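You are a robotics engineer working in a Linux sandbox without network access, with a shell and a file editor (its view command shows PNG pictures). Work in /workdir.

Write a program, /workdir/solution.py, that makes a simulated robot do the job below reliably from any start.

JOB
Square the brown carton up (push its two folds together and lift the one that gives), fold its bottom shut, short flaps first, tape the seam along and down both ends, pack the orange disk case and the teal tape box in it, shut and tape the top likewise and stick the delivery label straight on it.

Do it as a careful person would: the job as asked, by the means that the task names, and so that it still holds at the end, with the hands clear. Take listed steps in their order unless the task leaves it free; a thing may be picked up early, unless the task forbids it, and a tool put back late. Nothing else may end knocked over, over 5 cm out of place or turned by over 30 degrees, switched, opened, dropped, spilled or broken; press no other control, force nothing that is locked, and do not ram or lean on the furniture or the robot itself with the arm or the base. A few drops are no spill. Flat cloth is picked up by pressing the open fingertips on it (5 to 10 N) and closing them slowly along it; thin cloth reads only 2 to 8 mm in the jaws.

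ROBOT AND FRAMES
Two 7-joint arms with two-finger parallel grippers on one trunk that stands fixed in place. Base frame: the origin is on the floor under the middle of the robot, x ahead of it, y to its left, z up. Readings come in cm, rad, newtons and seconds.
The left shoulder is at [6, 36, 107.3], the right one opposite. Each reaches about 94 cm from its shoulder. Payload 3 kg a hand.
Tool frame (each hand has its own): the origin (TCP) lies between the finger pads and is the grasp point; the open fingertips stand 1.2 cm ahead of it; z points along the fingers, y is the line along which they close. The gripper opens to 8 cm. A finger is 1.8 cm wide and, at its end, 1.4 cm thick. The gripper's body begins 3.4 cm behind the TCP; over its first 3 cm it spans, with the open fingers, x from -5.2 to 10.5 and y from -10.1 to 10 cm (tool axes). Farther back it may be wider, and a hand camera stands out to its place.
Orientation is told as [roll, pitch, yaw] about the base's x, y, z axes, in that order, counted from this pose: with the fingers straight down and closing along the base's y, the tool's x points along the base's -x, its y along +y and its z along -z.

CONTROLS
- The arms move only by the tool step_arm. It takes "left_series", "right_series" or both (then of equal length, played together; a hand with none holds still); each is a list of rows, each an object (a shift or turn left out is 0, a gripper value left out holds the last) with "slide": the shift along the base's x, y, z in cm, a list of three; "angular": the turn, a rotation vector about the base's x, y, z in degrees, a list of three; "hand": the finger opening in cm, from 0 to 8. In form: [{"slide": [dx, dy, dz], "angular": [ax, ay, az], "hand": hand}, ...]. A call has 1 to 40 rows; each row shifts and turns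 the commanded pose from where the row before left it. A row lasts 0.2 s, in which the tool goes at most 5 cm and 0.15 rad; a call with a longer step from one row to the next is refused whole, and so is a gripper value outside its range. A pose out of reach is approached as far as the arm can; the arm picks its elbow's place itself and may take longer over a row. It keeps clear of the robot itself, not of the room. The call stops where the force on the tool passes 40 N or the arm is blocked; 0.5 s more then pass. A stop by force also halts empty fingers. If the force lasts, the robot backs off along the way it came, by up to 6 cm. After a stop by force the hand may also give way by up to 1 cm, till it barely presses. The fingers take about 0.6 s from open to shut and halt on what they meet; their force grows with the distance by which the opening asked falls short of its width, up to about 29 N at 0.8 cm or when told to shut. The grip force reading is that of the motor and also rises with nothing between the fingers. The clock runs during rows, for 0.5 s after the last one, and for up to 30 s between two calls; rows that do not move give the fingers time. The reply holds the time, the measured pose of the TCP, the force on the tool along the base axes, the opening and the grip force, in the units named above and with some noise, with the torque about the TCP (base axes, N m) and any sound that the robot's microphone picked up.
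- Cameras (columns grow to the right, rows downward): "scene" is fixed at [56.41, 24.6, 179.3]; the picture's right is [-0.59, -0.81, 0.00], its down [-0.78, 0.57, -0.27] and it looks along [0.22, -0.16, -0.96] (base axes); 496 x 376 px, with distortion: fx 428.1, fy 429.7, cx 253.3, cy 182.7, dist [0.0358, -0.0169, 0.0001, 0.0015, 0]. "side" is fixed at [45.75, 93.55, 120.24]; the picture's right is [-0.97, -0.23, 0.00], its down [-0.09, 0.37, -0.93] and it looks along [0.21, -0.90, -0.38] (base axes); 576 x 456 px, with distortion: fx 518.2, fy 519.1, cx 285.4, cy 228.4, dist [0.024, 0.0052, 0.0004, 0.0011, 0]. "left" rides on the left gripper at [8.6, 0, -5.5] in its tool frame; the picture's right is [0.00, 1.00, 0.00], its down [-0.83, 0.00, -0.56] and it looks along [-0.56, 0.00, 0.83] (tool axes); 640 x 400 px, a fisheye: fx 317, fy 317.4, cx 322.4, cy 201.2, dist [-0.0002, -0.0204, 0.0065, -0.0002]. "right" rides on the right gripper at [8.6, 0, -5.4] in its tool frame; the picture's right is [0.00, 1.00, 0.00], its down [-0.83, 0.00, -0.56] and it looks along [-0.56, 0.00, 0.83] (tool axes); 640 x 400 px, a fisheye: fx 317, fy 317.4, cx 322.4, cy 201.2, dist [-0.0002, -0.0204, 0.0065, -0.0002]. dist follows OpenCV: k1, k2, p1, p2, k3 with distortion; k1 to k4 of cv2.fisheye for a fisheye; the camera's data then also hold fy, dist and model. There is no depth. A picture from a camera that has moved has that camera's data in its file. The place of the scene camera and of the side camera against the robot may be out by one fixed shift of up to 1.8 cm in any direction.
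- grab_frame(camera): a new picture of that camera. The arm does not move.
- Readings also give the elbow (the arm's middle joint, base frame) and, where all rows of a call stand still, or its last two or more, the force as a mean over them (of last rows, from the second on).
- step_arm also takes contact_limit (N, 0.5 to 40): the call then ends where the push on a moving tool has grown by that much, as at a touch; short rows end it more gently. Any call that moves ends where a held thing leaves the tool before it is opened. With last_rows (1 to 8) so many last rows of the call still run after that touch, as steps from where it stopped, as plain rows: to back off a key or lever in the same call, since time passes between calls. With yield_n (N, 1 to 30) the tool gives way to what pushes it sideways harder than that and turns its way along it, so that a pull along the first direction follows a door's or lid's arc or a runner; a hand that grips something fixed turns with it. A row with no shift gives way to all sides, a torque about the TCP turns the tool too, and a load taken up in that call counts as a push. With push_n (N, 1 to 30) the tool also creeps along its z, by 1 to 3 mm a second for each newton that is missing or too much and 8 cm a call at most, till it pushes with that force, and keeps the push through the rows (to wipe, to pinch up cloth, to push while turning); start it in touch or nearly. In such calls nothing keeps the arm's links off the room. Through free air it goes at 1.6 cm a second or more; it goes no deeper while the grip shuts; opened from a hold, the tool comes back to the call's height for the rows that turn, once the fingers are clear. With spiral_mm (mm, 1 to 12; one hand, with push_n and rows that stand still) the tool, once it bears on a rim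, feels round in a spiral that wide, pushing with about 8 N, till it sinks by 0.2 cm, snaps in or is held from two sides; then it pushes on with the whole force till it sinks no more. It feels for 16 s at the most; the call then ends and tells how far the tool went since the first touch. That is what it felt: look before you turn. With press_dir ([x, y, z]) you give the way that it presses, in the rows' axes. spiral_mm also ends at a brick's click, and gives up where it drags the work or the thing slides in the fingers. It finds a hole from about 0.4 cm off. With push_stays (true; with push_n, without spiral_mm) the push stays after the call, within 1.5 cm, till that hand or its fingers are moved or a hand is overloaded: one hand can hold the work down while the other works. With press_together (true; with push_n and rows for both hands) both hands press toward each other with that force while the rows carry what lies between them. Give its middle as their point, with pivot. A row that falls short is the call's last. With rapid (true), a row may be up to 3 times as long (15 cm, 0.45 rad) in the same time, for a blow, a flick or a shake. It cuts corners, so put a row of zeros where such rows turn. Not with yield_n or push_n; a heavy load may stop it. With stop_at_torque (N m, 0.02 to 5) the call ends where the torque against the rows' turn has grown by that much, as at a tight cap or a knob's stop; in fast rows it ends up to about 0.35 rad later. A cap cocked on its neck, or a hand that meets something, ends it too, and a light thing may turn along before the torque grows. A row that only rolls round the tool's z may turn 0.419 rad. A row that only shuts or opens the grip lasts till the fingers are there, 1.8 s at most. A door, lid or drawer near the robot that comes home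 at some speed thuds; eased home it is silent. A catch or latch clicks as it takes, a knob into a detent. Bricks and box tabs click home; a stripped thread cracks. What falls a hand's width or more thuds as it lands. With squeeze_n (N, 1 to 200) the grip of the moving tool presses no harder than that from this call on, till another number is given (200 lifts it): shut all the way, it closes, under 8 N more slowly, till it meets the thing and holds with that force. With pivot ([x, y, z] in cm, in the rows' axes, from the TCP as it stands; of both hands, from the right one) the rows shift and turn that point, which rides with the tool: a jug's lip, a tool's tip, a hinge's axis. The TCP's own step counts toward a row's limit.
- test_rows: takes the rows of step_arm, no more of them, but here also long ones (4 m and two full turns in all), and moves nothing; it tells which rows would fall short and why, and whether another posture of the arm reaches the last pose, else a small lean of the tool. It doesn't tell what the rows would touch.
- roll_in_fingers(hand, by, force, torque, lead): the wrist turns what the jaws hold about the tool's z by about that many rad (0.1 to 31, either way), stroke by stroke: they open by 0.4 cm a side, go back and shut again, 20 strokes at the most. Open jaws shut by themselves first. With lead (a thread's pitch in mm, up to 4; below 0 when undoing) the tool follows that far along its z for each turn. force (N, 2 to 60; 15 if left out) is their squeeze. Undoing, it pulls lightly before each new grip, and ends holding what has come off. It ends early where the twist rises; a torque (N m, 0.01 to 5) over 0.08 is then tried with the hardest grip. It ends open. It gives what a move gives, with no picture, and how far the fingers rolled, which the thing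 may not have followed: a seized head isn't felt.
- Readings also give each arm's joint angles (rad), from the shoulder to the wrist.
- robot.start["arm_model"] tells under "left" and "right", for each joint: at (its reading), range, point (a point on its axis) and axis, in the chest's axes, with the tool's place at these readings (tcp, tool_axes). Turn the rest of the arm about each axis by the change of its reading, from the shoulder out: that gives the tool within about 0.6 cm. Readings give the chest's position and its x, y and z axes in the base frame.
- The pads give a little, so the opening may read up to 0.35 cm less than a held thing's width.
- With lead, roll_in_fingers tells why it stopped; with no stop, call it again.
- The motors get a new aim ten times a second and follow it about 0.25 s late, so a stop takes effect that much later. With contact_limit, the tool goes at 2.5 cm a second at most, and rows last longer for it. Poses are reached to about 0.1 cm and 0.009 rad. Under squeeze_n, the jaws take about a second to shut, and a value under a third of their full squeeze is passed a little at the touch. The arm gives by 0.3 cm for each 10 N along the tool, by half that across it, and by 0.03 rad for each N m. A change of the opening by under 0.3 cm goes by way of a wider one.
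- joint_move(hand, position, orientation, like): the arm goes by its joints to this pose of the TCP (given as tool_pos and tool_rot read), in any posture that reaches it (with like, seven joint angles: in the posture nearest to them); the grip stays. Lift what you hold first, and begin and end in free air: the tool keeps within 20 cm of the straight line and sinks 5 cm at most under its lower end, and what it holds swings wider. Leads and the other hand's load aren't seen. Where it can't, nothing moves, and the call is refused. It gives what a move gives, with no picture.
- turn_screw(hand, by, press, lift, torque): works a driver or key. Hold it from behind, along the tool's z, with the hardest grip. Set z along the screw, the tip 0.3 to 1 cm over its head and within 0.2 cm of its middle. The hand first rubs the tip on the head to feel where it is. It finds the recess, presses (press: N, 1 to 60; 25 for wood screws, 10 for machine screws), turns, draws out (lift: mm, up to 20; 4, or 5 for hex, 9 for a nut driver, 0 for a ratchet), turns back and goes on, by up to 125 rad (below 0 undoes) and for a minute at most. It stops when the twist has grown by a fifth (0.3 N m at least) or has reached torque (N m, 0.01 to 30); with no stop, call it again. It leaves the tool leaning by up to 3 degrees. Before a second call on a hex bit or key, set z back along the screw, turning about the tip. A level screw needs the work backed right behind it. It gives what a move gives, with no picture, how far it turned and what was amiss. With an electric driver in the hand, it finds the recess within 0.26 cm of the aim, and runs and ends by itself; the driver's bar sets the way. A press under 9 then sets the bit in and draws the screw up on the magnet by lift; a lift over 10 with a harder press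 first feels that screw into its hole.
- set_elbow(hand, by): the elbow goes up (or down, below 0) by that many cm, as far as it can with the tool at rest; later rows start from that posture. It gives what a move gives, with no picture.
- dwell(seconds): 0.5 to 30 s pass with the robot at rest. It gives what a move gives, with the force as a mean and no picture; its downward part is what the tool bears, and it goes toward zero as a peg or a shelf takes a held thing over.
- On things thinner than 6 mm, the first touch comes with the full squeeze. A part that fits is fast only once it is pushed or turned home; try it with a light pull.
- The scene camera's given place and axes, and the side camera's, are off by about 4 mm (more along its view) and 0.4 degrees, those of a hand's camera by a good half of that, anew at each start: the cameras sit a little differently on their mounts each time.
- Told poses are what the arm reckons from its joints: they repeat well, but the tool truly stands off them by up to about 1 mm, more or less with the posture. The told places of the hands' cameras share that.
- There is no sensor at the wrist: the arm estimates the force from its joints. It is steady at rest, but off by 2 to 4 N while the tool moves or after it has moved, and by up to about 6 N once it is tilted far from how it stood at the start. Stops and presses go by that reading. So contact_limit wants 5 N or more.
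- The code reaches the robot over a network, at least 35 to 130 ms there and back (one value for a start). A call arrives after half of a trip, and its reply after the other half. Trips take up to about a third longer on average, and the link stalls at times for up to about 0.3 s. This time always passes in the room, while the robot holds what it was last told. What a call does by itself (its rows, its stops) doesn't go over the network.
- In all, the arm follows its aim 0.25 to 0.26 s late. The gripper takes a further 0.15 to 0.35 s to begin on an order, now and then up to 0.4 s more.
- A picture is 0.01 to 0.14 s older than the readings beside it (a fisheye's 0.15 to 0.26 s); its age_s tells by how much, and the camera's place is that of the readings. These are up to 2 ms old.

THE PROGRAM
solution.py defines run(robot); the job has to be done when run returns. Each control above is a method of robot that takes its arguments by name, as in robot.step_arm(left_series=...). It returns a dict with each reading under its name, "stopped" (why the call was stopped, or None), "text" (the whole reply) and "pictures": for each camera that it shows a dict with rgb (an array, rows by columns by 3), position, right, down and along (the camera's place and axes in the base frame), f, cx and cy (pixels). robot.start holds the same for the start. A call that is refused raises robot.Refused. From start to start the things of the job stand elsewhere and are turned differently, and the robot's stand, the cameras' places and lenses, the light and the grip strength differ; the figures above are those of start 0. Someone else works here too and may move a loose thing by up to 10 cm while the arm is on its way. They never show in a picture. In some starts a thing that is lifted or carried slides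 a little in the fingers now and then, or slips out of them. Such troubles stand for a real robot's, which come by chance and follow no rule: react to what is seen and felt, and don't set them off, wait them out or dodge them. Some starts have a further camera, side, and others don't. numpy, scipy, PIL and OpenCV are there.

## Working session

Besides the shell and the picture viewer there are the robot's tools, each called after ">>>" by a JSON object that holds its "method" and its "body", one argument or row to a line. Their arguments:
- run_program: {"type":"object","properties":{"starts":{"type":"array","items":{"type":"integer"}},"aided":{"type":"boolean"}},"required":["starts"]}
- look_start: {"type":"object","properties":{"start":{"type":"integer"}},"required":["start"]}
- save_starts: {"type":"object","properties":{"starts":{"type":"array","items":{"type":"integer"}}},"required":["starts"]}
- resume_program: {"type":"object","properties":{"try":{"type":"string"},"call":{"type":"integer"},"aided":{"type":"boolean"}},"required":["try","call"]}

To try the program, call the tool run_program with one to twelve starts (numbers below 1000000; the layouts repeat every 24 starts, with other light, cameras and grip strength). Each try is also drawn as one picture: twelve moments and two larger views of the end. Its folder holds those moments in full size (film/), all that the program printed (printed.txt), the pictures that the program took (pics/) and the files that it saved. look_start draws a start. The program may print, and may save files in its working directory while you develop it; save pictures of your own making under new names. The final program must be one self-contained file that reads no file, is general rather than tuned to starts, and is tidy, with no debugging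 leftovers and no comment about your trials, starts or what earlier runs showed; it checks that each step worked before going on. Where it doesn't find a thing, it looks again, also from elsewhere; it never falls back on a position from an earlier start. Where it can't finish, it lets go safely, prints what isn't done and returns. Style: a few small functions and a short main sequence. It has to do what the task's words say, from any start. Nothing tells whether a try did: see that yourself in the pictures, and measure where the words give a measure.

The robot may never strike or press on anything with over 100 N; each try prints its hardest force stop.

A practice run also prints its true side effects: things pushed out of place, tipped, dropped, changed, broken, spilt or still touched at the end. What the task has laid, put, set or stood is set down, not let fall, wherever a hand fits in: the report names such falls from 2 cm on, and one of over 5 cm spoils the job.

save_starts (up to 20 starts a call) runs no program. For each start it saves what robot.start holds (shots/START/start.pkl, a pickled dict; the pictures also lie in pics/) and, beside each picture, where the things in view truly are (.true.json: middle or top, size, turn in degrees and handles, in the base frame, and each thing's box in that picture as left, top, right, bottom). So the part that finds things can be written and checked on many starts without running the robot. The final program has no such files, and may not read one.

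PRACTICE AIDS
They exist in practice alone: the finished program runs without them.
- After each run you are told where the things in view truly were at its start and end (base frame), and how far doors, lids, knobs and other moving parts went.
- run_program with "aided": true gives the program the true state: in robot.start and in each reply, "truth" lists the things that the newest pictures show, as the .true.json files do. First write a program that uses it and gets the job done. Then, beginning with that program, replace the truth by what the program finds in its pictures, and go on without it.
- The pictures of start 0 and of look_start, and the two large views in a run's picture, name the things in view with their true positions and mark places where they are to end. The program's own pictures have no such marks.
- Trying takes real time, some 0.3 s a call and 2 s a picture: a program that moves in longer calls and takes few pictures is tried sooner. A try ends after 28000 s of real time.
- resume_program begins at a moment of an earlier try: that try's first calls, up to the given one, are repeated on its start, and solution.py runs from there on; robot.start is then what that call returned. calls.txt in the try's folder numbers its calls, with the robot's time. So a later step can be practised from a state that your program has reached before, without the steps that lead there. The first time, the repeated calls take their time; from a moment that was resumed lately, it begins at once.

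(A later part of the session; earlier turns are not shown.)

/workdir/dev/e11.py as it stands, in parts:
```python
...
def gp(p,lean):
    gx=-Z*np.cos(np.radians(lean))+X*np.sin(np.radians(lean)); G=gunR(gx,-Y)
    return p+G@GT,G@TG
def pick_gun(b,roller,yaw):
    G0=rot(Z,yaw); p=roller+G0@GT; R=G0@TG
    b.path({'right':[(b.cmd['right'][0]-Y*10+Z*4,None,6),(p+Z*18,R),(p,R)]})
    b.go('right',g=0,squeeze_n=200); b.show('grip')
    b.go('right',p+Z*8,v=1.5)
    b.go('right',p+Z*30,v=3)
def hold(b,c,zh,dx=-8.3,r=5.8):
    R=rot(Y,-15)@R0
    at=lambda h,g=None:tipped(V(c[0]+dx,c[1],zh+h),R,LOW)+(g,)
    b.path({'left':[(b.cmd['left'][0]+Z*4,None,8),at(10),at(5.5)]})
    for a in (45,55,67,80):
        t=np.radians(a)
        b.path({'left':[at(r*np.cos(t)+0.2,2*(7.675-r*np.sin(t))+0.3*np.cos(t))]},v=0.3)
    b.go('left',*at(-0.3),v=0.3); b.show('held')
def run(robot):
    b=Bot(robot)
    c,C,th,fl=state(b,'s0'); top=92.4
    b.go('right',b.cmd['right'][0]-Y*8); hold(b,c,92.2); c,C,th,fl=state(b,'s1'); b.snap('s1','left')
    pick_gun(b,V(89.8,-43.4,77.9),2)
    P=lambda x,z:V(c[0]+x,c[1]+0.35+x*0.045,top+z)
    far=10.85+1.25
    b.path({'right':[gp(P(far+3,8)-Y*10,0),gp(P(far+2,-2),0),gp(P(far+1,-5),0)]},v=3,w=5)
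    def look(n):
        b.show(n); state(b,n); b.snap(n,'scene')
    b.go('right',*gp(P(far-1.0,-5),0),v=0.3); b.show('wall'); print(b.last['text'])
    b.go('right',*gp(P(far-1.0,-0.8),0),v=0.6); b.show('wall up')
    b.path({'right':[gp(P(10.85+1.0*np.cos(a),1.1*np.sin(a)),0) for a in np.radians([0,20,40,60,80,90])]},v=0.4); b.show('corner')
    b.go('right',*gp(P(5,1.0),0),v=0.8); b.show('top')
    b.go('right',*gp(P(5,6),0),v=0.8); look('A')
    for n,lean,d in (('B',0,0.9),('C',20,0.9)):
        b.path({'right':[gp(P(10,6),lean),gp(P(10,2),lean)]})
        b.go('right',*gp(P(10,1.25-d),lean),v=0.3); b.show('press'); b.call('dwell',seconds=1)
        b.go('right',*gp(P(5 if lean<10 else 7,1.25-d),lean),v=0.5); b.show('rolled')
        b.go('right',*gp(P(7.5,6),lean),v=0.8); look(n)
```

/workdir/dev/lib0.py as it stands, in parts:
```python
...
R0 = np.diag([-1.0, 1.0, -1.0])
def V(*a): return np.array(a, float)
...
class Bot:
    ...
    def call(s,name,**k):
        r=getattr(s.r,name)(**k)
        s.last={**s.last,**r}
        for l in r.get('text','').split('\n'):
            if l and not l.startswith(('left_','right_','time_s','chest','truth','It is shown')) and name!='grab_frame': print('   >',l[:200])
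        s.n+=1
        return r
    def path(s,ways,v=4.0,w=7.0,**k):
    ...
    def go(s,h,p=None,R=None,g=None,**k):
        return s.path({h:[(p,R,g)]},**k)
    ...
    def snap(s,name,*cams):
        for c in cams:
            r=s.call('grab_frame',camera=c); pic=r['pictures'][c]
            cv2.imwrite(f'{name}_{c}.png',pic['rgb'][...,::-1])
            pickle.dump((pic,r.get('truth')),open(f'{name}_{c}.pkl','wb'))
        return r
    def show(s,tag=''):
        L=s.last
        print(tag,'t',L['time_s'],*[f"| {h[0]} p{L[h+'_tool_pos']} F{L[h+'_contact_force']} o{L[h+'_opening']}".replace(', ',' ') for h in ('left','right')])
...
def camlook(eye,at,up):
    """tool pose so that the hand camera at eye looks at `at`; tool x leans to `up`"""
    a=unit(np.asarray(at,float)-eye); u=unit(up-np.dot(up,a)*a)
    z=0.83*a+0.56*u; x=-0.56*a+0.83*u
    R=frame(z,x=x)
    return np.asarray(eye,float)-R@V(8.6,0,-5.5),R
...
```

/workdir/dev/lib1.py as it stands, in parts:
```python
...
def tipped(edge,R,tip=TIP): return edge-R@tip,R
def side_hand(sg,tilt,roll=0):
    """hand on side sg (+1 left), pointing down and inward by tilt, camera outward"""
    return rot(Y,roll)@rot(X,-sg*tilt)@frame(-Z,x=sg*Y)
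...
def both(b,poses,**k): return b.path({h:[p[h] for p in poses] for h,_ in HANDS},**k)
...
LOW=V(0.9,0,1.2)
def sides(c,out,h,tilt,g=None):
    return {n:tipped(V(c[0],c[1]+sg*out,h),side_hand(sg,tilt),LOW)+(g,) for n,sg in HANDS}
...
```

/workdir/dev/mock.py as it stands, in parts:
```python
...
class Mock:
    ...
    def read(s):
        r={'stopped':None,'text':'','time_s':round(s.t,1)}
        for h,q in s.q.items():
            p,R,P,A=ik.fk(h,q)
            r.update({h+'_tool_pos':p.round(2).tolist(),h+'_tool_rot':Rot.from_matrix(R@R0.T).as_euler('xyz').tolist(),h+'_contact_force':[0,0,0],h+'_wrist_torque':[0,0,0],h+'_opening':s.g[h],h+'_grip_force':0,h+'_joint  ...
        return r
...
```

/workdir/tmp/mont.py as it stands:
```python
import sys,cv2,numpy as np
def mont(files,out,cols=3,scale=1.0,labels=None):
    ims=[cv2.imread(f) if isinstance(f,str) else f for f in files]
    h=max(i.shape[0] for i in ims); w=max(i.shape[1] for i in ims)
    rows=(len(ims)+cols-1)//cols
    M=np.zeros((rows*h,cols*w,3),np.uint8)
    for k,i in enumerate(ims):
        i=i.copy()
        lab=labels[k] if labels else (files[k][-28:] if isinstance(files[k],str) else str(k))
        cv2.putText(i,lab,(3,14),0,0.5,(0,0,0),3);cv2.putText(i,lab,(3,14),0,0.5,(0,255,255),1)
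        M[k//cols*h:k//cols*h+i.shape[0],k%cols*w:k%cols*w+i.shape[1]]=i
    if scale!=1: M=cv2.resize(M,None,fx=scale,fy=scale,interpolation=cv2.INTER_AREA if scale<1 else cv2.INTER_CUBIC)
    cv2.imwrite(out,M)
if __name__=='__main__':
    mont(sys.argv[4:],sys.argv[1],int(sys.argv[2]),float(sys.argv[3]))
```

```bash
cd /workdir && R=runs/017_start14; grep -v 'joints allow\|stops so far' $R/printed.txt | cut -c1-220; python3 tmp/mont.py tmp/a.png 3 1.0 $R/A_scene.png $R/B_scene.png $R/C_scene.png $R/A_side.png $R/B_side.png $R/C_side.png
```

```text
s0 mid 66.10 -8.20 87.40 | u 1.00 0.05 -0.00 | w -0.00 0.00 -1.00 | th 87.4 fb=44 ft=1 rb=96 Kb=43 lb=92
held t 164.2 | l p[58.34 -8.32 93.78] F[-1.8 -0.6 10.2] o3.92 | r p[66.2 -30.26 105.75] F[-0.5 -0.7 -0.8] o5.98
s1 mid 66.05 -8.14 87.40 | u 1.00 0.04 0.00 | w 0.00 0.00 -1.00 | th 87.4 fb=90 ft=1 rb=96 Kb=90 lb=92
grip t 170.9 | l p[58.34 -8.25 93.78] F[-0.5 -1.0 10.1] o3.92 | r p[70.71 -40.65 78.02] F[-0.3 1.2 0.1] o2.2
wall t 184.6 | l p[58.28 -8.29 93.77] F[-2.8 -0.3 11.9] o3.95 | r p[80.81 -7.79 106.22] F[3.2 0.1 -4.4] o2.2
time_s: 184.6
left_tool_pos: [58.28, -8.29, 93.77]
left_tool_rot: [-0.002, -0.262, -0.002]
left_contact_force: [-2.8, -0.3, 11.9]
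left_wrist_torque: [0.17, 0.02, 0.03]
left_opening: 3.95
left_grip_force: 0.1
left_joint angles: [0.522, 0.487, 0.225, 1.813, -0.435, 0.695, 1.023]
left_elbow: [24.0, 23.5, 131.5]
right_tool_pos: [80.81, -7.79, 106.22]
right_tool_rot: [1.347, 1.543, -0.23]
right_contact_force: [3.2, 0.1, -4.4]
right_wrist_torque: [0.42, -0.78, -0.17]
right_opening: 2.2
right_grip_force: 34.0
right_joint angles: [-0.302, 1.0, 0.719, 1.199, 1.1, 1.169, 1.103]
right_elbow: [36.21, -39.71, 119.19]
chest position: [-0.01, 0.01, 107.29]
chest axes: [[1.0, 0.0, 0.0002], [0.0, 1.0, 0.0], [-0.0002, 0.0, 1.0]]
   > heard: rip
wall up t 186.7 | l p[58.26 -8.29 93.78] F[-2.8 -0.3 12.5] o3.95 | r p[80.82 -7.81 110.31] F[3.9 -2.4 -2.8] o2.2
corner t 188.9 | l p[58.35 -8.27 93.78] F[-0.5 -1.1 12.1] o3.95 | r p[80.46 -7.73 112.31] F[2.3 1.2 -0.8] o2.2
   > heard: rip, rip
top t 191.1 | l p[58.35 -8.26 93.78] F[0.6 -1.6 11.8] o3.95 | r p[74.58 -7.89 112.49] F[0.3 0.4 3.6] o2.2
A t 193.2 | l p[58.34 -8.26 93.78] F[0.1 -1.5 11.6] o3.95 | r p[74.65 -7.93 117.18] F[-2.1 0.0 -5.8] o2.2
A mid 66.05 -8.10 87.40 | u 1.00 0.04 0.00 | w 0.00 0.00 -1.00 | th 87.4 fb=90 ft=1 rb=96 Kb=90 Kt=1 lb=92
   > heard: snap, rip
press t 196.6 | l p[58.35 -8.25 93.78] F[0.6 -1.2 11.7] o3.95 | r p[79.63 -7.73 112.46] F[0.7 -1.3 15.1] o2.2
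   > heard: rip
rolled t 201.1 | l p[58.34 -8.24 93.77] F[0.4 -1.7 11.7] o3.95 | r p[74.7 -7.78 112.47] F[3.2 0.6 16.6] o2.2
B t 203.4 | l p[58.34 -8.26 93.78] F[-1.4 -1.6 12.6] o3.95 | r p[77.11 -7.89 117.23] F[-1.8 -1.0 -4.5] o2.2
B mid 66.05 -8.10 87.40 | u 1.00 0.04 0.00 | w 0.00 0.00 -1.00 | th 87.4 fb=90 ft=1 rb=96 Kb=90 Kt=1 lb=92
   > heard: rip
press t 207.0 | l p[58.35 -8.2 93.77] F[0.2 0.8 11.3] o3.95 | r p[72.92 -7.61 112.4] F[-3.8 -2.8 14.4] o2.2
rolled t 210.7 | l p[58.34 -8.23 93.77] F[0.2 0.2 11.3] o3.95 | r p[70.0 -7.76 112.13] F[1.2 -0.9 9.9] o2.24
   > heard: rip
C t 213.0 | l p[58.34 -8.24 93.77] F[-0.6 0.7 12.0] o3.95 | r p[70.35 -7.88 117.31] F[-0.9 -1.6 -3.0] o2.2
C mid 66.05 -8.09 87.40 | u 1.00 0.04 0.00 | w 0.00 -0.00 -1.00 | th 87.4 fb=90 ft=1 rb=96 Kb=90 Kt=1 lb=92
```

View /workdir/tmp/a.png

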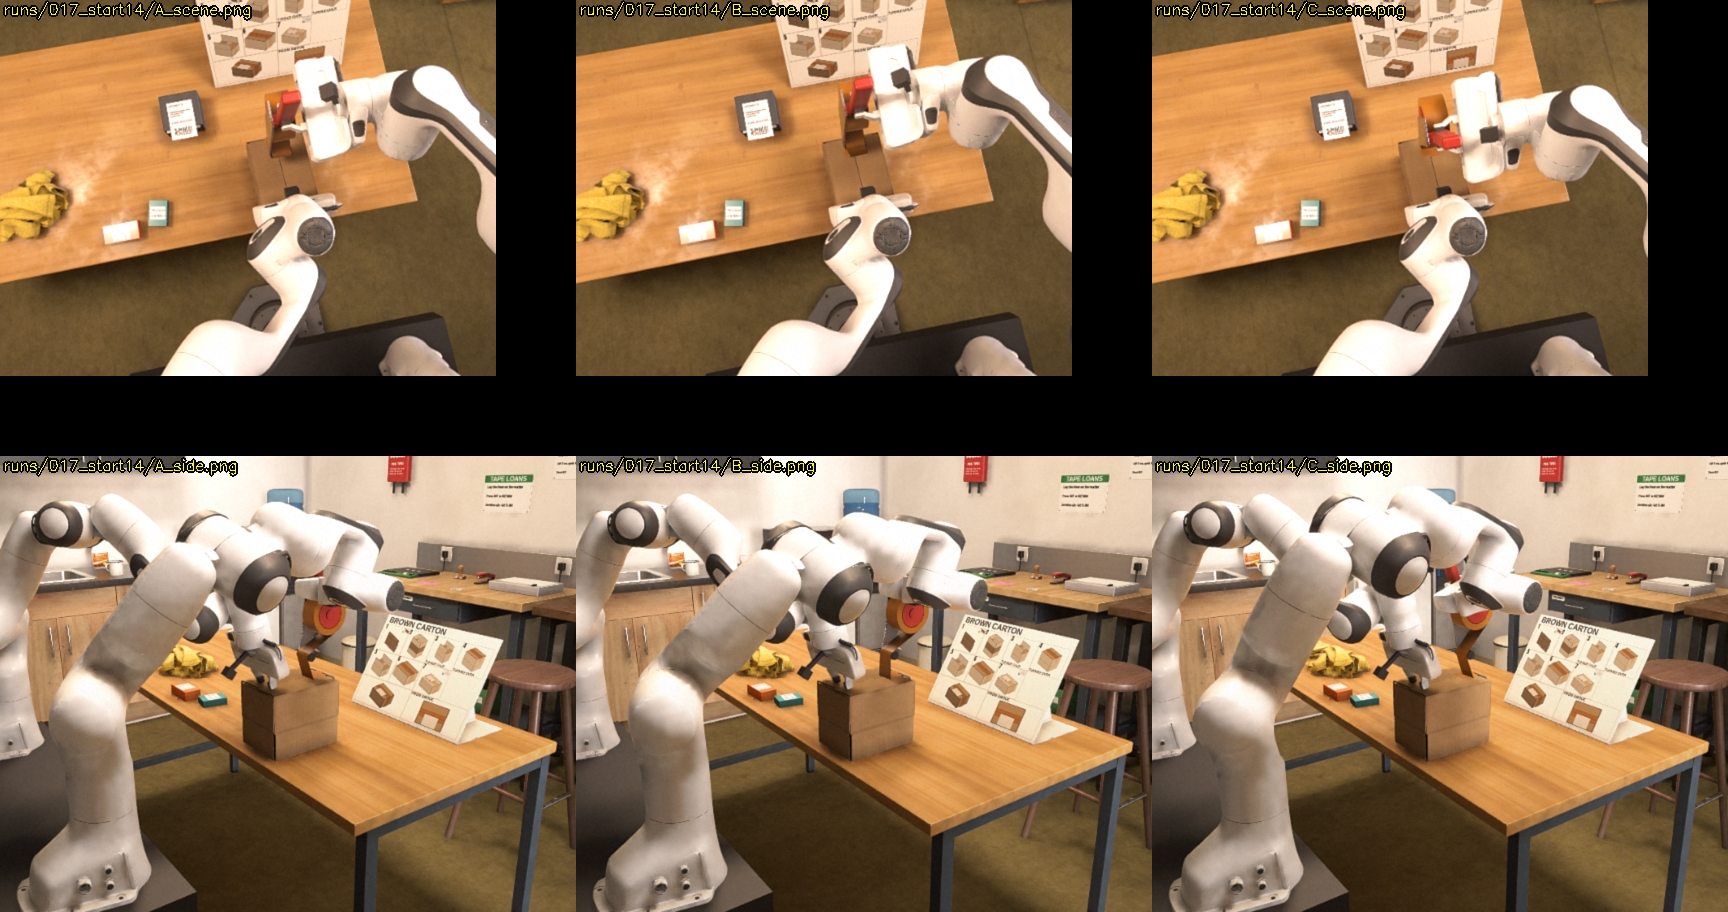

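```bash
cd /workdir && python3 - <<'EOF'
s=open('dev/lib0.py').read()
s=s.replace("""        for l in r.get('text','').split('\\n'):
            if l and not l.startswith(('left_','right_','time_s','chest','truth','It is shown')) and name!='grab_frame': print('   >',l[:200])
""","""        if 'heard' in r: s.heard=r['heard']
        for l in r.get('text','').split('\\n'):
            if l and not l.startswith(('left','right','time_s','chest','truth','It is shown','stops so')) and name!='grab_frame': print('   >',l[:200],type(r.get('heard')))
""")
open('dev/lib0.py','w').write(s)
s=open('dev/e11.py').read()
open('dev/lib2.py','w').write(s[:s.index('def run(')])
EOF
cat > dev/e12.py <<'EOF'
def run(robot):
    b=Bot(robot)
    c,C,th,fl=state(b,'s0'); top=92.4
    P=lambda x,z:V(c[0]+x,c[1]+0.35+x*0.04,top+z)
    far=10.85+1.25
    def look(n,*cams):
        b.show(n); state(b,n); b.snap(n,*cams) if cams else 0
    b.path({'right':[gp(P(far+3,8)-Y*10,0),gp(P(far+2,-2),0),gp(P(far+1,-5),0)]},v=3,w=5)
    b.go('right',*gp(P(far-1.0,-5),0),v=0.3); b.show('wall')
    b.go('right',*gp(P(far-1.0,-0.8),0),v=0.6); b.show('wall up')
    b.path({'right':[gp(P(10.85+1.0*np.cos(a),1.0*np.sin(a)),0) for a in np.radians([0,20,40,60,80,90])]},v=0.4); b.show('corner')
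    b.go('right',*gp(P(4.5,0.75),0),v=0.8); look('top')
    side=lambda out,h,g=None:tipped(V(c[0],c[1]+out,top+h),side_hand(1,45),LOW)+(g,)
    p=b.cmd['left'][0]
    b.path({'left':[(p+Z*2,None),(p+Z*4+Y*16,None,8),side(12,5),side(5.5,2)]}); look('free')
    b.go('left',*side(5.5,-0.45),v=0.4); b.show('side')
    b.path({'right':[gp(P(0,0.75),10),gp(P(-10.85,0.75),45)]},v=0.8); look('end')
    b.path({'right':[gp(P(-10.85-0.7*np.sin(a),0.9*np.cos(a)),45+a*20/1.57) for a in np.radians([20,40,60,80,90])]},v=0.4); b.show('corner2')
    b.go('right',*gp(P(-far+0.7,-5),65),v=0.6); look('down')
    for lean in (55,47,42,37,32):
        t=np.radians(lean); blade=-1.3*np.sin(t)+2.65*np.cos(t)
        b.go('right',*gp(P(-10.85-max(1.25,blade)+0.7,-5),lean),v=0.4,w=3); b.show(f'lean{lean}')
    look('tilted')
    b.go('right',*gp(P(-far-4,-8),32),v=0.6); look('off')
    b.go('right',*gp(P(-far-8,0),32),v=1); look('off2')
EOF
cat dev/lib0.py dev/lib1.py dev/lib2.py dev/e12.py > solution.py; cat runs/017_start14/calls.txt | sed -n '90,112p'
cat > tmp/t4.py <<'EOF'
import sys,warnings; sys.path.insert(0,'/workdir/dev'); warnings.simplefilter('ignore')
exec(open('/workdir/solution.py').read()); from mock import Mock
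m=Mock(); Bot.show=lambda *a:None; Bot.snap=lambda *a:None; Bot.T={}
state=lambda *a,**k:(V(66.1,-8.2,0),np.eye(3),90,{})
b=Bot(m); m.quiet=True; both(b,[sides(V(66,-8),22,104,40)]); hold(b,V(66,-8),92.2); pick_gun(b,V(89.8,-43.4,77.9),2); m.start=m.read(); m.quiet=False
run(m)
EOF
python3 tmp/t4.py
```

```text
90 149.0 s step_arm
91 149.1 s grab_frame
92 149.3 s grab_frame
93 150.4 s step_arm
94 154.4 s step_arm
95 156.6 s step_arm
96 157.9 s step_arm
97 160.0 s step_arm
98 162.3 s step_arm
99 164.2 s step_arm
100 164.3 s grab_frame
101 164.5 s grab_frame
102 169.6 s step_arm
103 170.9 s step_arm
104 172.9 s step_arm
105 175.2 s step_arm
106 182.6 s step_arm
107 184.6 s step_arm
108 186.7 s step_arm
109 188.9 s step_arm
110 191.1 s step_arm
111 193.2 s step_arm
112 193.3 s grab_frame
   12 rows 33 gap 9.7 | r margin 0.63 j4 err 0.0 low 101.2
   13 rows 7 gap 9.6 | r margin 0.77 j2 err 0.0 low 101.2
   14 rows 7 gap 9.7 | r margin 0.86 j2 err 0.0 low 101.8
   15 rows 8 gap 11.4 | r margin 0.88 j2 err 0.0 low 105.7
   16 rows 8 gap 5.4 | r margin 0.94 j7 err 0.0 low 106.9
   17 rows 22 gap 5.2 | l margin 0.84 j4 err 0.0 low 91.5
   18 rows 7 gap 10.0 | l margin 1.08 j2 err 0.0 low 89.1
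   19 rows 38 gap 10.4 | r margin 0.41 j4 err 0.0 low 104.3
   20 rows 23 gap 15.4 | r margin 0.25 j4 err 0.0 low 110.5
   21 rows 9 gap 15.9 | r margin 0.25 j4 err 0.0 low 999.0
   22 rows 9 gap 14.7 | r margin 0.29 j4 err 0.0 low 999.0
   23 rows 7 gap 13.7 | r margin 0.34 j4 err 0.0 low 106.2
   24 rows 5 gap 12.8 | r margin 0.39 j4 err 0.0 low 104.9
   25 rows 5 gap 12.0 | r margin 0.43 j4 err 0.0 low 101.6
   26 rows 4 gap 11.3 | r margin 0.47 j4 err 0.0 low 101.0
   27 rows 9 gap 11.5 | r margin 0.38 j4 err 0.0 low 101.1
   28 rows 9 gap 14.3 | r margin 0.25 j4 err 0.0 low 104.6
```

>>> {"method": "resume_program", "body": {
  "try": "runs/017_start14",
  "call": 105,
  "aided": true
}}

```text
start 14: the program ran to its end; ended at 231 s after 25 calls; force stops 0; side effects: delivery back bottom is still touched; delivery gun is still touched; picture: runs/018_start14/film.png
truly, at the start (base frame, cm): brown carton middle [70.3, -3.3, 75.2], turned -100.0 degrees; orange disk case middle [57.4, 18.0, 76.7], turned -9.0 degrees; brown carton inside top [66.2, -2.5, 82.8], turned -100.0 degrees; teal tape box middle [70.2, 26.7, 76.2], turned 119.0 degrees; delivery label middle [89.5, 17.5, 82.5], turned -90.0 degrees; brown carton back bottom flap middle [59.2, -16.5, 76.1], turned to 0.0 degrees (shut 90.0, open 0.0); brown carton right bottom flap middle [59.0, -19.5, 75.4], turned to -0.0 degrees (shut 90.0, open 0.0); brown carton back wall middle [67.7, -18.0, 76.1], turned to 178.0 degrees (shut 90.0, open 0.0); brown carton right wall middle [67.1, -21.0, 75.4], turned to 2.0 degrees (shut 90.0, open 0.0); brown carton front bottom flap middle [61.8, -1.8, 75.2], turned to 0.0 degrees (shut 90.0, open 0.0); brown carton left bottom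 flap middle [62.7, 1.1, 75.8], turned to 0.0 degrees (shut 90.0, open 0.0); label feeder middle [92.1, 17.5, 78.7], turned -90.0 degrees; brown carton left wall middle [70.9, -0.3, 75.8], turned to 2.0 degrees (shut 90.0, open 0.0); brown carton back top flap middle [76.2, -19.6, 76.1], turned to 0.0 degrees (shut 90.0, open 0.0); brown carton right top flap middle [75.2, -22.5, 75.4], turned to -0.0 degrees (shut 90.0, open 0.0); brown carton left top flap middle [79.0, -1.8, 75.8], turned to 0.0 degrees (shut 90.0, open 0.0)
truly, at the end (base frame, cm): brown carton middle [69.3, -15.4, 87.4], turned 9.0 degrees; orange disk case middle [60.0, 42.0, 76.7], turned 0.0 degrees; brown carton inside top [68.1, -7.8, 91.6], turned 9.0 degrees; teal tape box middle [63.7, 30.5, 76.2], turned 79.0 degrees; delivery label middle [89.5, 17.5, 82.5], turned -90.0 degrees; brown carton back bottom flap middle [68.1, -3.9, 92.2], turned to 90.5 degrees (shut 90.0, open 0.0); brown carton back wall middle [67.6, -0.2, 87.4], turned to 92.5 degrees (shut 90.0, open 0.0); red tape gun middle [42.9, -8.6, 107.3], turned 8.0 degrees; brown carton left bottom flap middle [61.6, -9.0, 91.7], turned to 92.0 degrees (shut 90.0, open 0.0); brown carton front bottom flap middle [68.7, -11.7, 92.2], turned to 90.4 degrees (shut 90.0, open 0.0); brown carton right bottom flap middle [75.2, -6.6, 91.4], turned to 95.7 degrees (shut 90.0, open 0.0); brown carton left wall middle [57.9, -9.4, 87.4], turned to 87.5 degrees (shut 90.0, open 0.0); brown carton right wall middle [79.0, -6.2, 87.4], turned to 87.5 degrees (shut 90.0, open 0.0); brown carton back top flap middle [67.5, -0.1, 78.8], turned to -0.6 degrees (shut 90.0, open 0.0); brown carton left top flap middle [57.9, -9.4, 79.1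], turned to -0.0 degrees (shut 90.0, open 0.0); brown carton right top flap middle [79.0, -6.2, 79.2], turned to 0.4 degrees (shut 90.0, open 0.0)
truly, parts that move: brown carton back bottom flap turns from 90 (shut) to 0 (open) degrees: 0 at the start, 0 to 90.5 on the way, 90.5 at the end; brown carton right bottom flap turns from 90 (shut) to 0 (open) degrees: -0 at the start, -0 to 95.7 on the way, 95.7 at the end; brown carton back wall turns from 90 (shut) to 0 (open) degrees: 178 at the start, 92.5 to 178 on the way, 92.5 at the end; brown carton right wall turns from 90 (shut) to 0 (open) degrees: 2 at the start, 2 to 87.5 on the way, 87.5 at the end; brown carton front bottom flap turns from 90 (shut) to 0 (open) degrees: 0 at the start, 0 to 90.4 on the way, 90.4 at the end; brown carton left bottom flap turns from 90 (shut) to 0 (open) degrees: 0 at the start, 0 to 92 on the way, 92 at the end; brown carton left wall turns from 90 (shut) to 0 (open) degrees: 2 at the start, 2 to 87.5 on the way, 87.5 at the end; brown carton back top flap turns from 90 (shut) to 0 (open) degrees: 0 at the start, -1.2 to 1 on the way, -0.6 at the end
.5 -2.9] o2.2
   > heard: rip, rip <class 'str'>
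top t 191.2 | l p[58.33 -8.25 93.79] F[0.3 -1.5 12.0] o3.95 | r p[74.1 -7.6 112.48] F[1.1 -0.7 5.2] o2.2
top mid 66.05 -8.09 87.40 | u 1.00 0.04 0.00 | w 0.00 -0.00 -1.00 | th 87.4 fb=90 ft=1 rb=96 Kb=90 Kt=1 lb=92
free t 196.6 | l p[65.98 -2.35 95.32] F[-1.2 -1.1 0.3] o7.94 | r p[74.05 -7.64 112.47] F[-1.1 -0.6 4.0] o2.2
free mid 66.05 -8.09 87.40 | u 1.00 0.04 -0.00 | w -0.00 0.00 -1.00 | th 87.4 fb=90 rb=96 Kb=90 Kt=1 lb=92
side t 198.9 | l p[66.03 -2.43 93.84] F[-2.1 -1.4 20.7] o7.94 | r p[74.06 -7.63 112.47] F[-1.1 -0.6 3.3] o2.2
   > heard: rip, rip, rip, rip, rip <class 'str'>
end t 207.2 | l p[66.03 -2.42 93.84] F[-2.0 -1.2 20.4] o7.94 | r p[44.38 -8.46 109.17] F[-3.0 -1.2 -1.3] o2.2
end mid 66.05 -8.11 87.39 | u 1.00 0.04 -0.00 | w -0.00 0.00 -1.00 | th 87.4 fb=90 rb=96 Kb=90 lb=92
corner2 t 212.7 | l p[66.04 -2.43 93.84] F[-1.7 0.9 21.2] o7.94 | r p[38.83 -8.39 103.76] F[-2.7 -1.1 -2.0] o2.2
down t 215.2 | l p[66.38 -2.28 93.84] F[5.7 -1.3 18.8] o7.91 | r p[38.61 -8.3 98.92] F[-17.8 -2.4 9.1] o2.69
down mid 67.65 -7.80 87.39 | u 0.99 0.11 -0.00 | w -0.00 -0.00 -1.00 | th 87.4 fb=90 ft=1 rb=96 Kb=90 lb=92
lean55 t 217.8 | l p[66.32 -2.34 93.84] F[5.1 -2.1 18.6] o7.91 | r p[40.79 -8.23 101.49] F[-14.7 1.1 10.9] o2.8
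lean47 t 220.0 | l p[66.27 -2.26 93.83] F[1.6 0.0 21.4] o7.91 | r p[43.38 -8.4 103.25] F[0.8 -1.5 6.7] o2.9
   > heard: rip <class 'str'>
lean42 t 221.6 | l p[66.27 -2.26 93.83] F[2.6 0.0 20.7] o7.94 | r p[44.74 -8.42 104.28] F[-3.4 -0.7 8.8] o2.94
lean37 t 223.3 | l p[66.27 -2.27 93.83] F[2.2 0.6 21.0] o7.94 | r p[46.15 -8.39 105.16] F[-1.2 -0.7 10.0] o3.04
   > heard: rip <class 'str'>
lean32 t 224.7 | l p[66.26 -2.26 93.83] F[2.4 0.2 20.8] o7.94 | r p[47.54 -8.36 105.95] F[-1.8 -1.4 14.1] o3.04
tilted t 224.7 | l p[66.26 -2.26 93.83] F[2.4 0.2 20.8] o7.94 | r p[47.54 -8.36 105.95] F[-1.8 -1.4 14.1] o3.04
tilted mid 68.43 -7.79 87.39 | u 0.99 0.15 0.00 | w 0.00 0.00 -1.00 | th 87.5 fb=90 rb=96 Kb=90 Kt=-1 lb=92
   > heard: rip <class 'str'>
off t 227.4 | l p[66.27 -2.19 93.84] F[1.0 2.2 21.2] o7.94 | r p[43.31 -8.7 103.05] F[2.3 -3.5 17.3] o3.67
off mid 68.39 -7.70 87.40 | u 0.99 0.15 -0.00 | w -0.00 -0.00 -1.00 | th 87.5 fb=90 rb=96 Kb=90 lb=92
   > heard: snap <class 'str'>
off2 t 230.8 | l p[66.26 -2.26 93.86] F[0.2 1.5 21.8] o7.94 | r p[39.05 -8.84 110.31] F[0.1 -2.3 -3.9] o2.2
off2 mid 68.43 -7.80 87.40 | u 0.99 0.15 0.00 | w 0.00 0.00 -1.00 | th 87.5 fb=90 rb=96 Kb=90 Kt=-1 lb=92
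```

```bash
cd /workdir && R=runs/018_start14; cat > tmp/crop.py <<'EOF'
import sys,cv2,numpy as np
out,cols,scale,x0,y0,x1,y1=sys.argv[1],int(sys.argv[2]),float(sys.argv[3]),*map(int,sys.argv[4:8])
ims=[]
for f in sys.argv[8:]:
    im=cv2.resize(cv2.imread(f)[y0:y1,x0:x1],None,fx=scale,fy=scale,interpolation=cv2.INTER_CUBIC)
    cv2.putText(im,f.split('/')[-1][:-4],(3,14),0,0.5,(0,0,0),3); cv2.putText(im,f.split('/')[-1][:-4],(3,14),0,0.5,(0,255,255),1); ims.append(im)
while len(ims)%cols: ims.append(np.zeros_like(ims[0]))
cv2.imwrite(out,np.vstack([np.hstack(ims[i:i+cols]) for i in range(0,len(ims),cols)]))
EOF
python3 tmp/crop.py tmp/a.png 3 2.0 120 120 380 330 $R/{free,end,down,tilted,off,off2}_side.png
```

```text
(no output)
```

View /workdir/tmp/a.png

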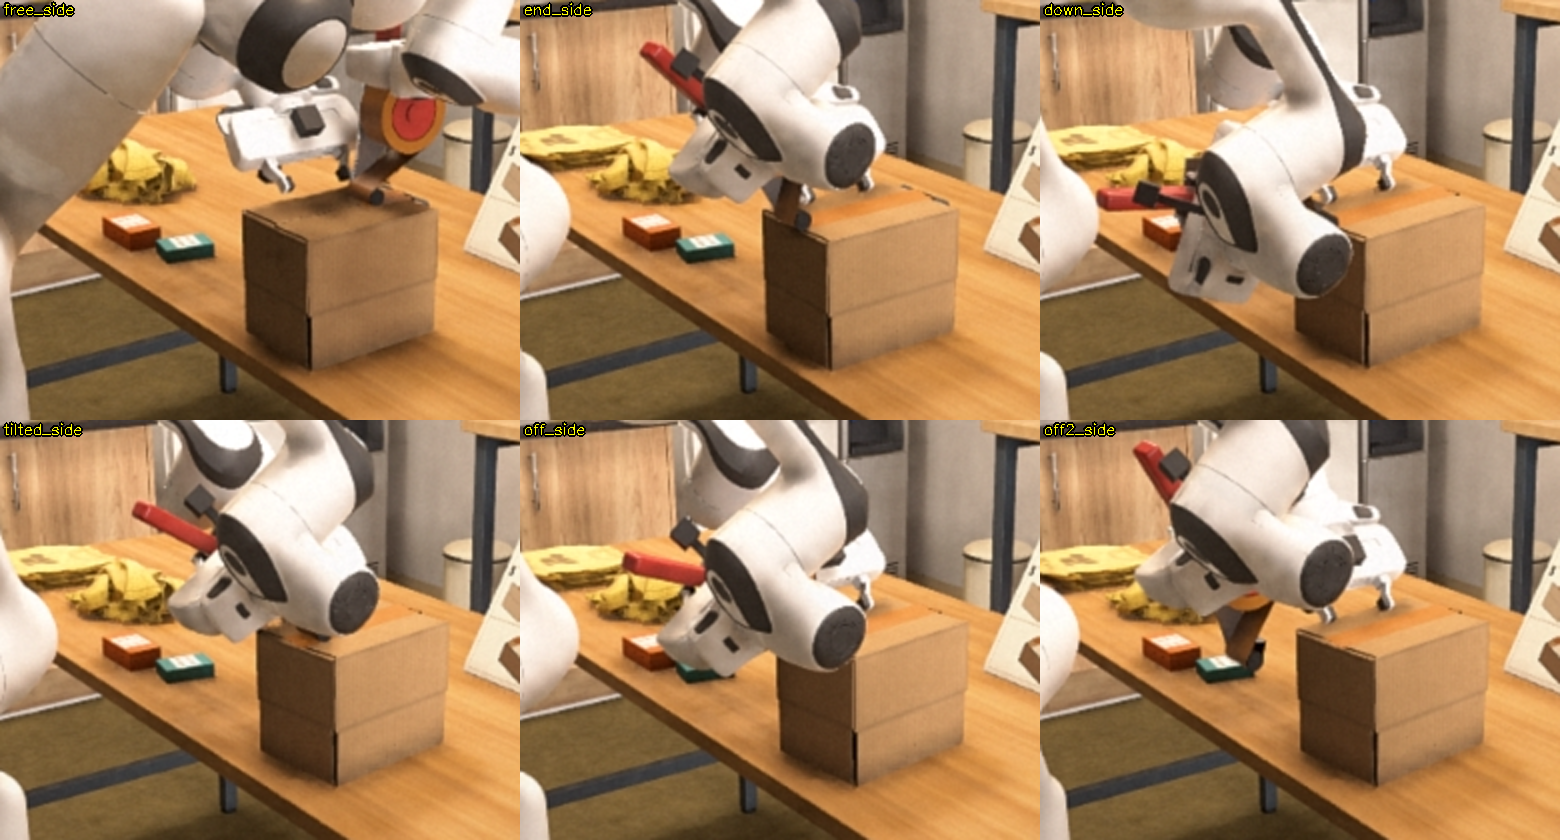

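```bash
cd /workdir && sed -i "s/print('   >',l\[:200\],type(r.get('heard')))/print('   >',l[:200])/" dev/lib0.py && sed -n '104,125p' runs/018_start14/calls.txt; cat > dev/e13.py <<'EOF'
def run(robot):
    b=Bot(robot)
    c=V(66.05,-8.1,0); top=92.4
    P=lambda x,z:V(c[0]+x,c[1]+0.35+x*0.04,top+z)
    far=10.85+1.25
    def look(n,*cams):
        b.show(n); state(b,n); b.snap(n,*cams) if cams else 0
    b.path({'right':[gp(P(0,0.75),10),gp(P(-7,0.6),25),gp(P(-10.6,0.6),30)]},v=0.8); b.show('end')
    b.path({'right':[gp(P(-11.5,1.2),35),gp(P(-13,0.5),50),gp(P(-13,-0.6),55)]},v=0.5); b.show('corner2')
    b.go('right',*gp(P(-far+0.5,-0.6),55),v=0.3); b.show('wall')
    b.go('right',*gp(P(-far+0.5,-5),55),v=0.5); look('down')
    for lean in (48,43,38,33):
        t=np.radians(lean); blade=-1.3*np.sin(t)+2.65*np.cos(t)
        b.go('right',*gp(P(-10.85-max(1.25,blade)+0.5,-5),lean),v=0.4,w=3); b.show(f'lean{lean}')
    for k,(dx,dz) in enumerate(((0.5,0),(1,0),(2,0),(3,0.5),(5,1.5),(8,4))):
        b.go('right',*gp(P(-far-dx,-5+dz),33),v=0.5); b.show(f'off{k}')
    look('off')
    b.go('right',*gp(P(-far-6,10)-Y*25,10))
    b.go('left',b.cmd['left'][0]+Z*10+Y*5)
    b.path({'left':[camlook(V(46,12,104),V(58,-8,89),Z)]}); look('near','left','scene')
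    b.path({'left':[(V(70,14,112),R0),camlook(V(86,6,106),V(75,-8,89),V(1,0.5,0.3))]}); b.snap('far','left')
EOF
cat dev/lib0.py dev/lib1.py dev/lib2.py dev/e13.py > solution.py
cat > tmp/t4.py <<'EOF'
import sys,warnings; sys.path.insert(0,'/workdir/dev'); warnings.simplefilter('ignore')
exec(open('/workdir/solution.py').read()); from mock import Mock
m=Mock(); Bot.show=lambda *a:None; Bot.snap=lambda *a:None; Bot.T={}
state=lambda *a,**k:(V(66.1,-8.2,0),np.eye(3),90,{})
b=Bot(m); m.quiet=True; both(b,[sides(V(66,-8),5.5,92,45)]); pick_gun(b,V(89.8,-43.4,77.9),2); b.go('right',*gp(V(70.5,-8,93),0)); m.start=m.read(); m.quiet=False
run(m)
EOF
python3 tmp/t4.py
```

```text
104 172.9 s step_arm
105 175.2 s step_arm
106 175.4 s grab_frame
107 182.7 s step_arm
108 184.7 s step_arm
109 186.8 s step_arm
110 189.0 s step_arm
111 191.2 s step_arm
112 191.4 s grab_frame
113 196.6 s step_arm
114 196.8 s grab_frame
115 198.9 s step_arm
116 207.2 s step_arm
117 207.4 s grab_frame
118 212.7 s step_arm
119 215.2 s step_arm
120 215.3 s grab_frame
121 217.8 s step_arm
122 220.0 s step_arm
123 221.6 s step_arm
124 223.3 s step_arm
125 224.7 s step_arm
   7 rows 33 gap 10.5 | r margin 0.56 j4 err 0.0 low 105.6
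   8 rows 25 gap 14.0 | r margin 0.27 j4 err 0.0 low 106.2
   9 rows 5 gap 16.2 | r margin 0.28 j4 err 0.0 low 999.0
   10 rows 9 gap 14.9 | r margin 0.31 j4 err 0.0 low 999.0
   11 rows 6 gap 14.1 | r margin 0.33 j4 err 0.0 low 106.3
   12 rows 5 gap 13.2 | r margin 0.38 j4 err 0.0 low 105.0
   13 rows 5 gap 12.3 | r margin 0.42 j4 err 0.0 low 101.6
   14 rows 4 gap 11.6 | r margin 0.46 j4 err 0.0 low 101.4
   15 rows 2 gap 11.8 | r margin 0.46 j4 err 0.0 low 101.5
   16 rows 1 gap 12.5 | r margin 0.45 j4 err 0.0 low 102.0
   17 rows 3 gap 12.7 | r margin 0.42 j4 err 0.0 low 104.1
   18 rows 3 gap 13.5 | r margin 0.39 j4 err 0.0 low 105.6
   19 rows 5 gap 14.5 | r margin 0.33 j4 err 0.0 low 106.8
   20 rows 8 gap 16.5 | r margin 0.24 j4 err 0.0 low 109.2
   21 rows 8 gap 20.8 | r margin 0.26 j4 err 0.0 low 113.1
   22 rows 3 gap 38.5 | l margin 1.17 j2 err 0.0 low 92.4
   23 rows 30 gap 35.4 | l margin 0.38 j4 err 0.0 low 89.7
   24 rows 40 gap 38.9 | l margin 0.41 j4 err 0.0 low 92.7
   25 rows 6 gap 38.2 | l margin 0.61 j2 err 0.0 low 97.8
```

```bash
cd /workdir && sed -i "s/camlook(V(46,12,104)/camlook(V(42,12,109)/" dev/e13.py && cat dev/lib0.py dev/lib1.py dev/lib2.py dev/e13.py > solution.py && python3 tmp/t4.py | tail -4
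```

```text
   22 rows 3 gap 38.5 | l margin 1.17 j2 err 0.0 low 92.4
!! 23 rows 30 gap 34.6 | l margin 0.17 j5 err 0.0 low 93.6
   24 rows 40 gap 38.0 | l margin 0.22 j5 err 0.0 low 99.6
   25 rows 7 gap 38.2 | l margin 0.66 j2 err 0.0 low 97.8
```

>>> {"method": "resume_program", "body": {
  "try": "runs/018_start14",
  "call": 115,
  "aided": true
}}

```text
start 14: the program ran to its end; ended at 253 s after 25 calls; force stops 0; side effects: delivery gun is still touched; picture: runs/019_start14/film.png
truly, at the start (base frame, cm): brown carton middle [70.3, -3.3, 75.2], turned -100.0 degrees; orange disk case middle [57.4, 18.0, 76.7], turned -9.0 degrees; brown carton inside top [66.2, -2.5, 82.8], turned -100.0 degrees; teal tape box middle [70.2, 26.7, 76.2], turned 119.0 degrees; delivery label middle [89.5, 17.5, 82.5], turned -90.0 degrees; brown carton back bottom flap middle [59.2, -16.5, 76.1], turned to 0.0 degrees (shut 90.0, open 0.0); brown carton right bottom flap middle [59.0, -19.5, 75.4], turned to -0.0 degrees (shut 90.0, open 0.0); brown carton back wall middle [67.7, -18.0, 76.1], turned to 178.0 degrees (shut 90.0, open 0.0); brown carton right wall middle [67.1, -21.0, 75.4], turned to 2.0 degrees (shut 90.0, open 0.0); brown carton front bottom flap middle [61.8, -1.8, 75.2], turned to 0.0 degrees (shut 90.0, open 0.0); brown carton left bottom flap middle [62.7, 1.1, 75.8], turned to 0.0 degrees (shut 90.0, open 0.0); label feeder middle [92.1, 17.5, 78.7], turned -90.0 degrees; brown carton left wall middle [70.9, -0.3, 75.8], turned to 2.0 degrees (shut 90.0, open 0.0); brown carton back top flap middle [76.2, -19.6, 76.1], turned to 0.0 degrees (shut 90.0, open 0.0); brown carton right top flap middle [75.2, -22.5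, 75.4], turned to -0.0 degrees (shut 90.0, open 0.0); brown carton left top flap middle [79.0, -1.8, 75.8], turned to 0.0 degrees (shut 90.0, open 0.0)
truly, at the end (base frame, cm): brown carton middle [66.0, -15.4, 87.4], turned 3.0 degrees; orange disk case middle [60.0, 42.0, 76.7], turned 0.0 degrees; brown carton inside top [65.7, -7.7, 91.6], turned 3.0 degrees; teal tape box middle [63.7, 30.5, 76.2], turned 79.0 degrees; delivery label middle [89.5, 17.5, 82.5], turned -90.0 degrees; red tape gun middle [50.8, -33.7, 117.0], turned -1.0 degrees; brown carton right bottom flap middle [72.9, -7.3, 91.5], turned to 95.6 degrees (shut 90.0, open 0.0); brown carton back bottom flap middle [66.2, -3.8, 92.2], turned to 90.5 degrees (shut 90.0, open 0.0); brown carton right wall middle [76.7, -7.2, 87.4], turned to 87.4 degrees (shut 90.0, open 0.0); brown carton back wall middle [66.0, 0.0, 87.4], turned to 92.6 degrees (shut 90.0, open 0.0); brown carton front bottom flap middle [65.9, -11.6, 92.2], turned to 90.3 degrees (shut 90.0, open 0.0); brown carton left bottom flap middle [59.2, -8.2, 91.7], turned to 92.0 degrees (shut 90.0, open 0.0); brown carton right top flap middle [76.7, -7.3, 79.2], turned to 0.4 degrees (shut 90.0, open 0.0); brown carton back top flap middle [66.0, -0.1, 78.8], turned to 1.8 degrees (shut 90.0, open 0.0); brown carton left wall middle [55.3, -8.2, 87.4], turned to 87.4 degrees (shut 90.0, open 0.0); brown carton front top flap middle [66.0, -15.4, 78.8], turned to 0.3 degrees (shut 90.0, open 0.0)
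truly, parts that move: brown carton back bottom flap turns from 90 (shut) to 0 (open) degrees: 0 at the start, 0 to 90.5 on the way, 90.5 at the end; brown carton right bottom flap turns from 90 (shut) to 0 (open) degrees: -0 at the start, -0 to 95.6 on the way, 95.6 at the end; brown carton back wall turns from 90 (shut) to 0 (open) degrees: 178 at the start, 92.6 to 178 on the way, 92.6 at the end; brown carton right wall turns from 90 (shut) to 0 (open) degrees: 2 at the start, 2 to 87.4 on the way, 87.4 at the end; brown carton front bottom flap turns from 90 (shut) to 0 (open) degrees: 0 at the start, 0 to 90.4 on the way, 90.3 at the end; brown carton left bottom flap turns from 90 (shut) to 0 (open) degrees: 0 at the start, 0 to 92 on the way, 92 at the end; brown carton left wall turns from 90 (shut) to 0 (open) degrees: 2 at the start, 2 to 87.4 on the way, 87.4 at the end; brown carton back top flap turns from 90 (shut) to 0 (open) degrees: 0 at the start, 0 to 1.8 on the way, 1.8 at the end
   > heard: rip, rip, rip, rip, rip
end t 206.1 | l p[66.05 -2.4 93.85] F[-2.4 -0.1 20.0] o7.94 | r p[49.09 -8.48 111.13] F[-1.0 0.3 3.7] o2.24
corner2 t 211.8 | l p[66.05 -2.41 93.85] F[-2.6 0.9 21.0] o7.94 | r p[39.55 -8.5 105.25] F[-0.2 -1.3 -3.3] o2.2
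   > heard: rip
wall t 213.4 | l p[66.06 -2.41 93.85] F[-2.4 0.9 21.4] o7.94 | r p[40.85 -8.38 105.23] F[-6.5 -1.6 -4.7] o2.2
   > heard: rip
down t 215.9 | l p[66.06 -2.41 93.85] F[-2.5 1.0 20.7] o7.94 | r p[40.89 -8.43 100.92] F[-5.1 -2.8 -1.6] o2.2
down mid 66.05 -8.11 87.39 | u 1.00 0.04 -0.00 | w -0.00 0.00 -1.00 | th 87.4 fb=90 rb=96 Kb=90 lb=92
lean48 t 217.9 | l p[66.06 -2.41 93.85] F[-2.3 0.6 20.6] o7.94 | r p[42.71 -8.41 102.4] F[-2.9 -0.3 -4.7] o2.2
   > heard: snap
lean43 t 219.6 | l p[66.07 -2.39 93.85] F[-2.5 0.6 21.4] o7.94 | r p[44.11 -8.42 103.35] F[-2.3 -1.2 -4.1] o2.2
lean38 t 221.2 | l p[66.07 -2.42 93.85] F[-2.1 0.1 21.6] o7.94 | r p[45.45 -8.44 104.25] F[-5.9 -0.6 -4.6] o2.2
lean33 t 222.7 | l p[66.07 -2.41 93.85] F[-3.0 1.2 22.6] o7.94 | r p[46.79 -8.46 104.99] F[-4.8 -0.2 -5.5] o2.24
off0 t 223.8 | l p[66.07 -2.4 93.85] F[-1.5 -0.3 20.8] o7.94 | r p[46.17 -8.44 104.93] F[-0.3 -0.4 -5.6] o2.2
off1 t 224.6 | l p[66.07 -2.39 93.85] F[-2.0 -0.3 21.3] o7.94 | r p[45.69 -8.49 104.91] F[-0.3 -1.0 -5.4] o2.2
off2 t 225.9 | l p[66.07 -2.4 93.85] F[-1.9 -0.4 21.2] o7.94 | r p[44.7 -8.49 104.92] F[0.7 -0.7 -3.9] o2.2
off3 t 227.1 | l p[66.07 -2.4 93.85] F[-2.2 0.1 21.8] o7.94 | r p[43.71 -8.53 105.51] F[0.9 -1.7 -4.2] o2.2
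off4 t 228.8 | l p[66.07 -2.41 93.85] F[-2.2 0.1 21.6] o7.94 | r p[41.67 -8.67 106.47] F[0.9 -0.6 -4.7] o2.2
off5 t 231.1 | l p[66.07 -2.41 93.85] F[-2.6 0.2 21.2] o7.94 | r p[38.61 -8.81 108.93] F[0.4 -0.9 -4.7] o2.2
off t 231.1 | l p[66.07 -2.41 93.85] F[-2.6 0.2 21.2] o7.94 | r p[38.61 -8.81 108.93] F[0.4 -0.9 -4.7] o2.2
off mid 66.08 -8.11 87.39 | u 1.00 0.04 -0.00 | w -0.00 0.00 -1.00 | th 87.4 fb=90 rb=96 Kb=90 lb=92
near t 241.4 | l p[45.0 8.34 98.98] F[-2.8 0.4 0.1] o7.94 | r p[48.29 -33.75 121.41] F[-1.3 -1.9 -5.1] o2.2
near mid 66.01 -7.71 87.41 | u 1.00 0.04 -0.00 | w -0.00 0.00 -1.00 | th 87.4 fb=90 rb=96 Kb=90 Kt=2 lb=92
```

```bash
cd /workdir && R=runs/019_start14; python3 tmp/mont.py tmp/a.png 2 1.3 $R/near_left.png $R/far_left.png $R/near_scene.png $R/near_side.png
```

```text
(no output)
```

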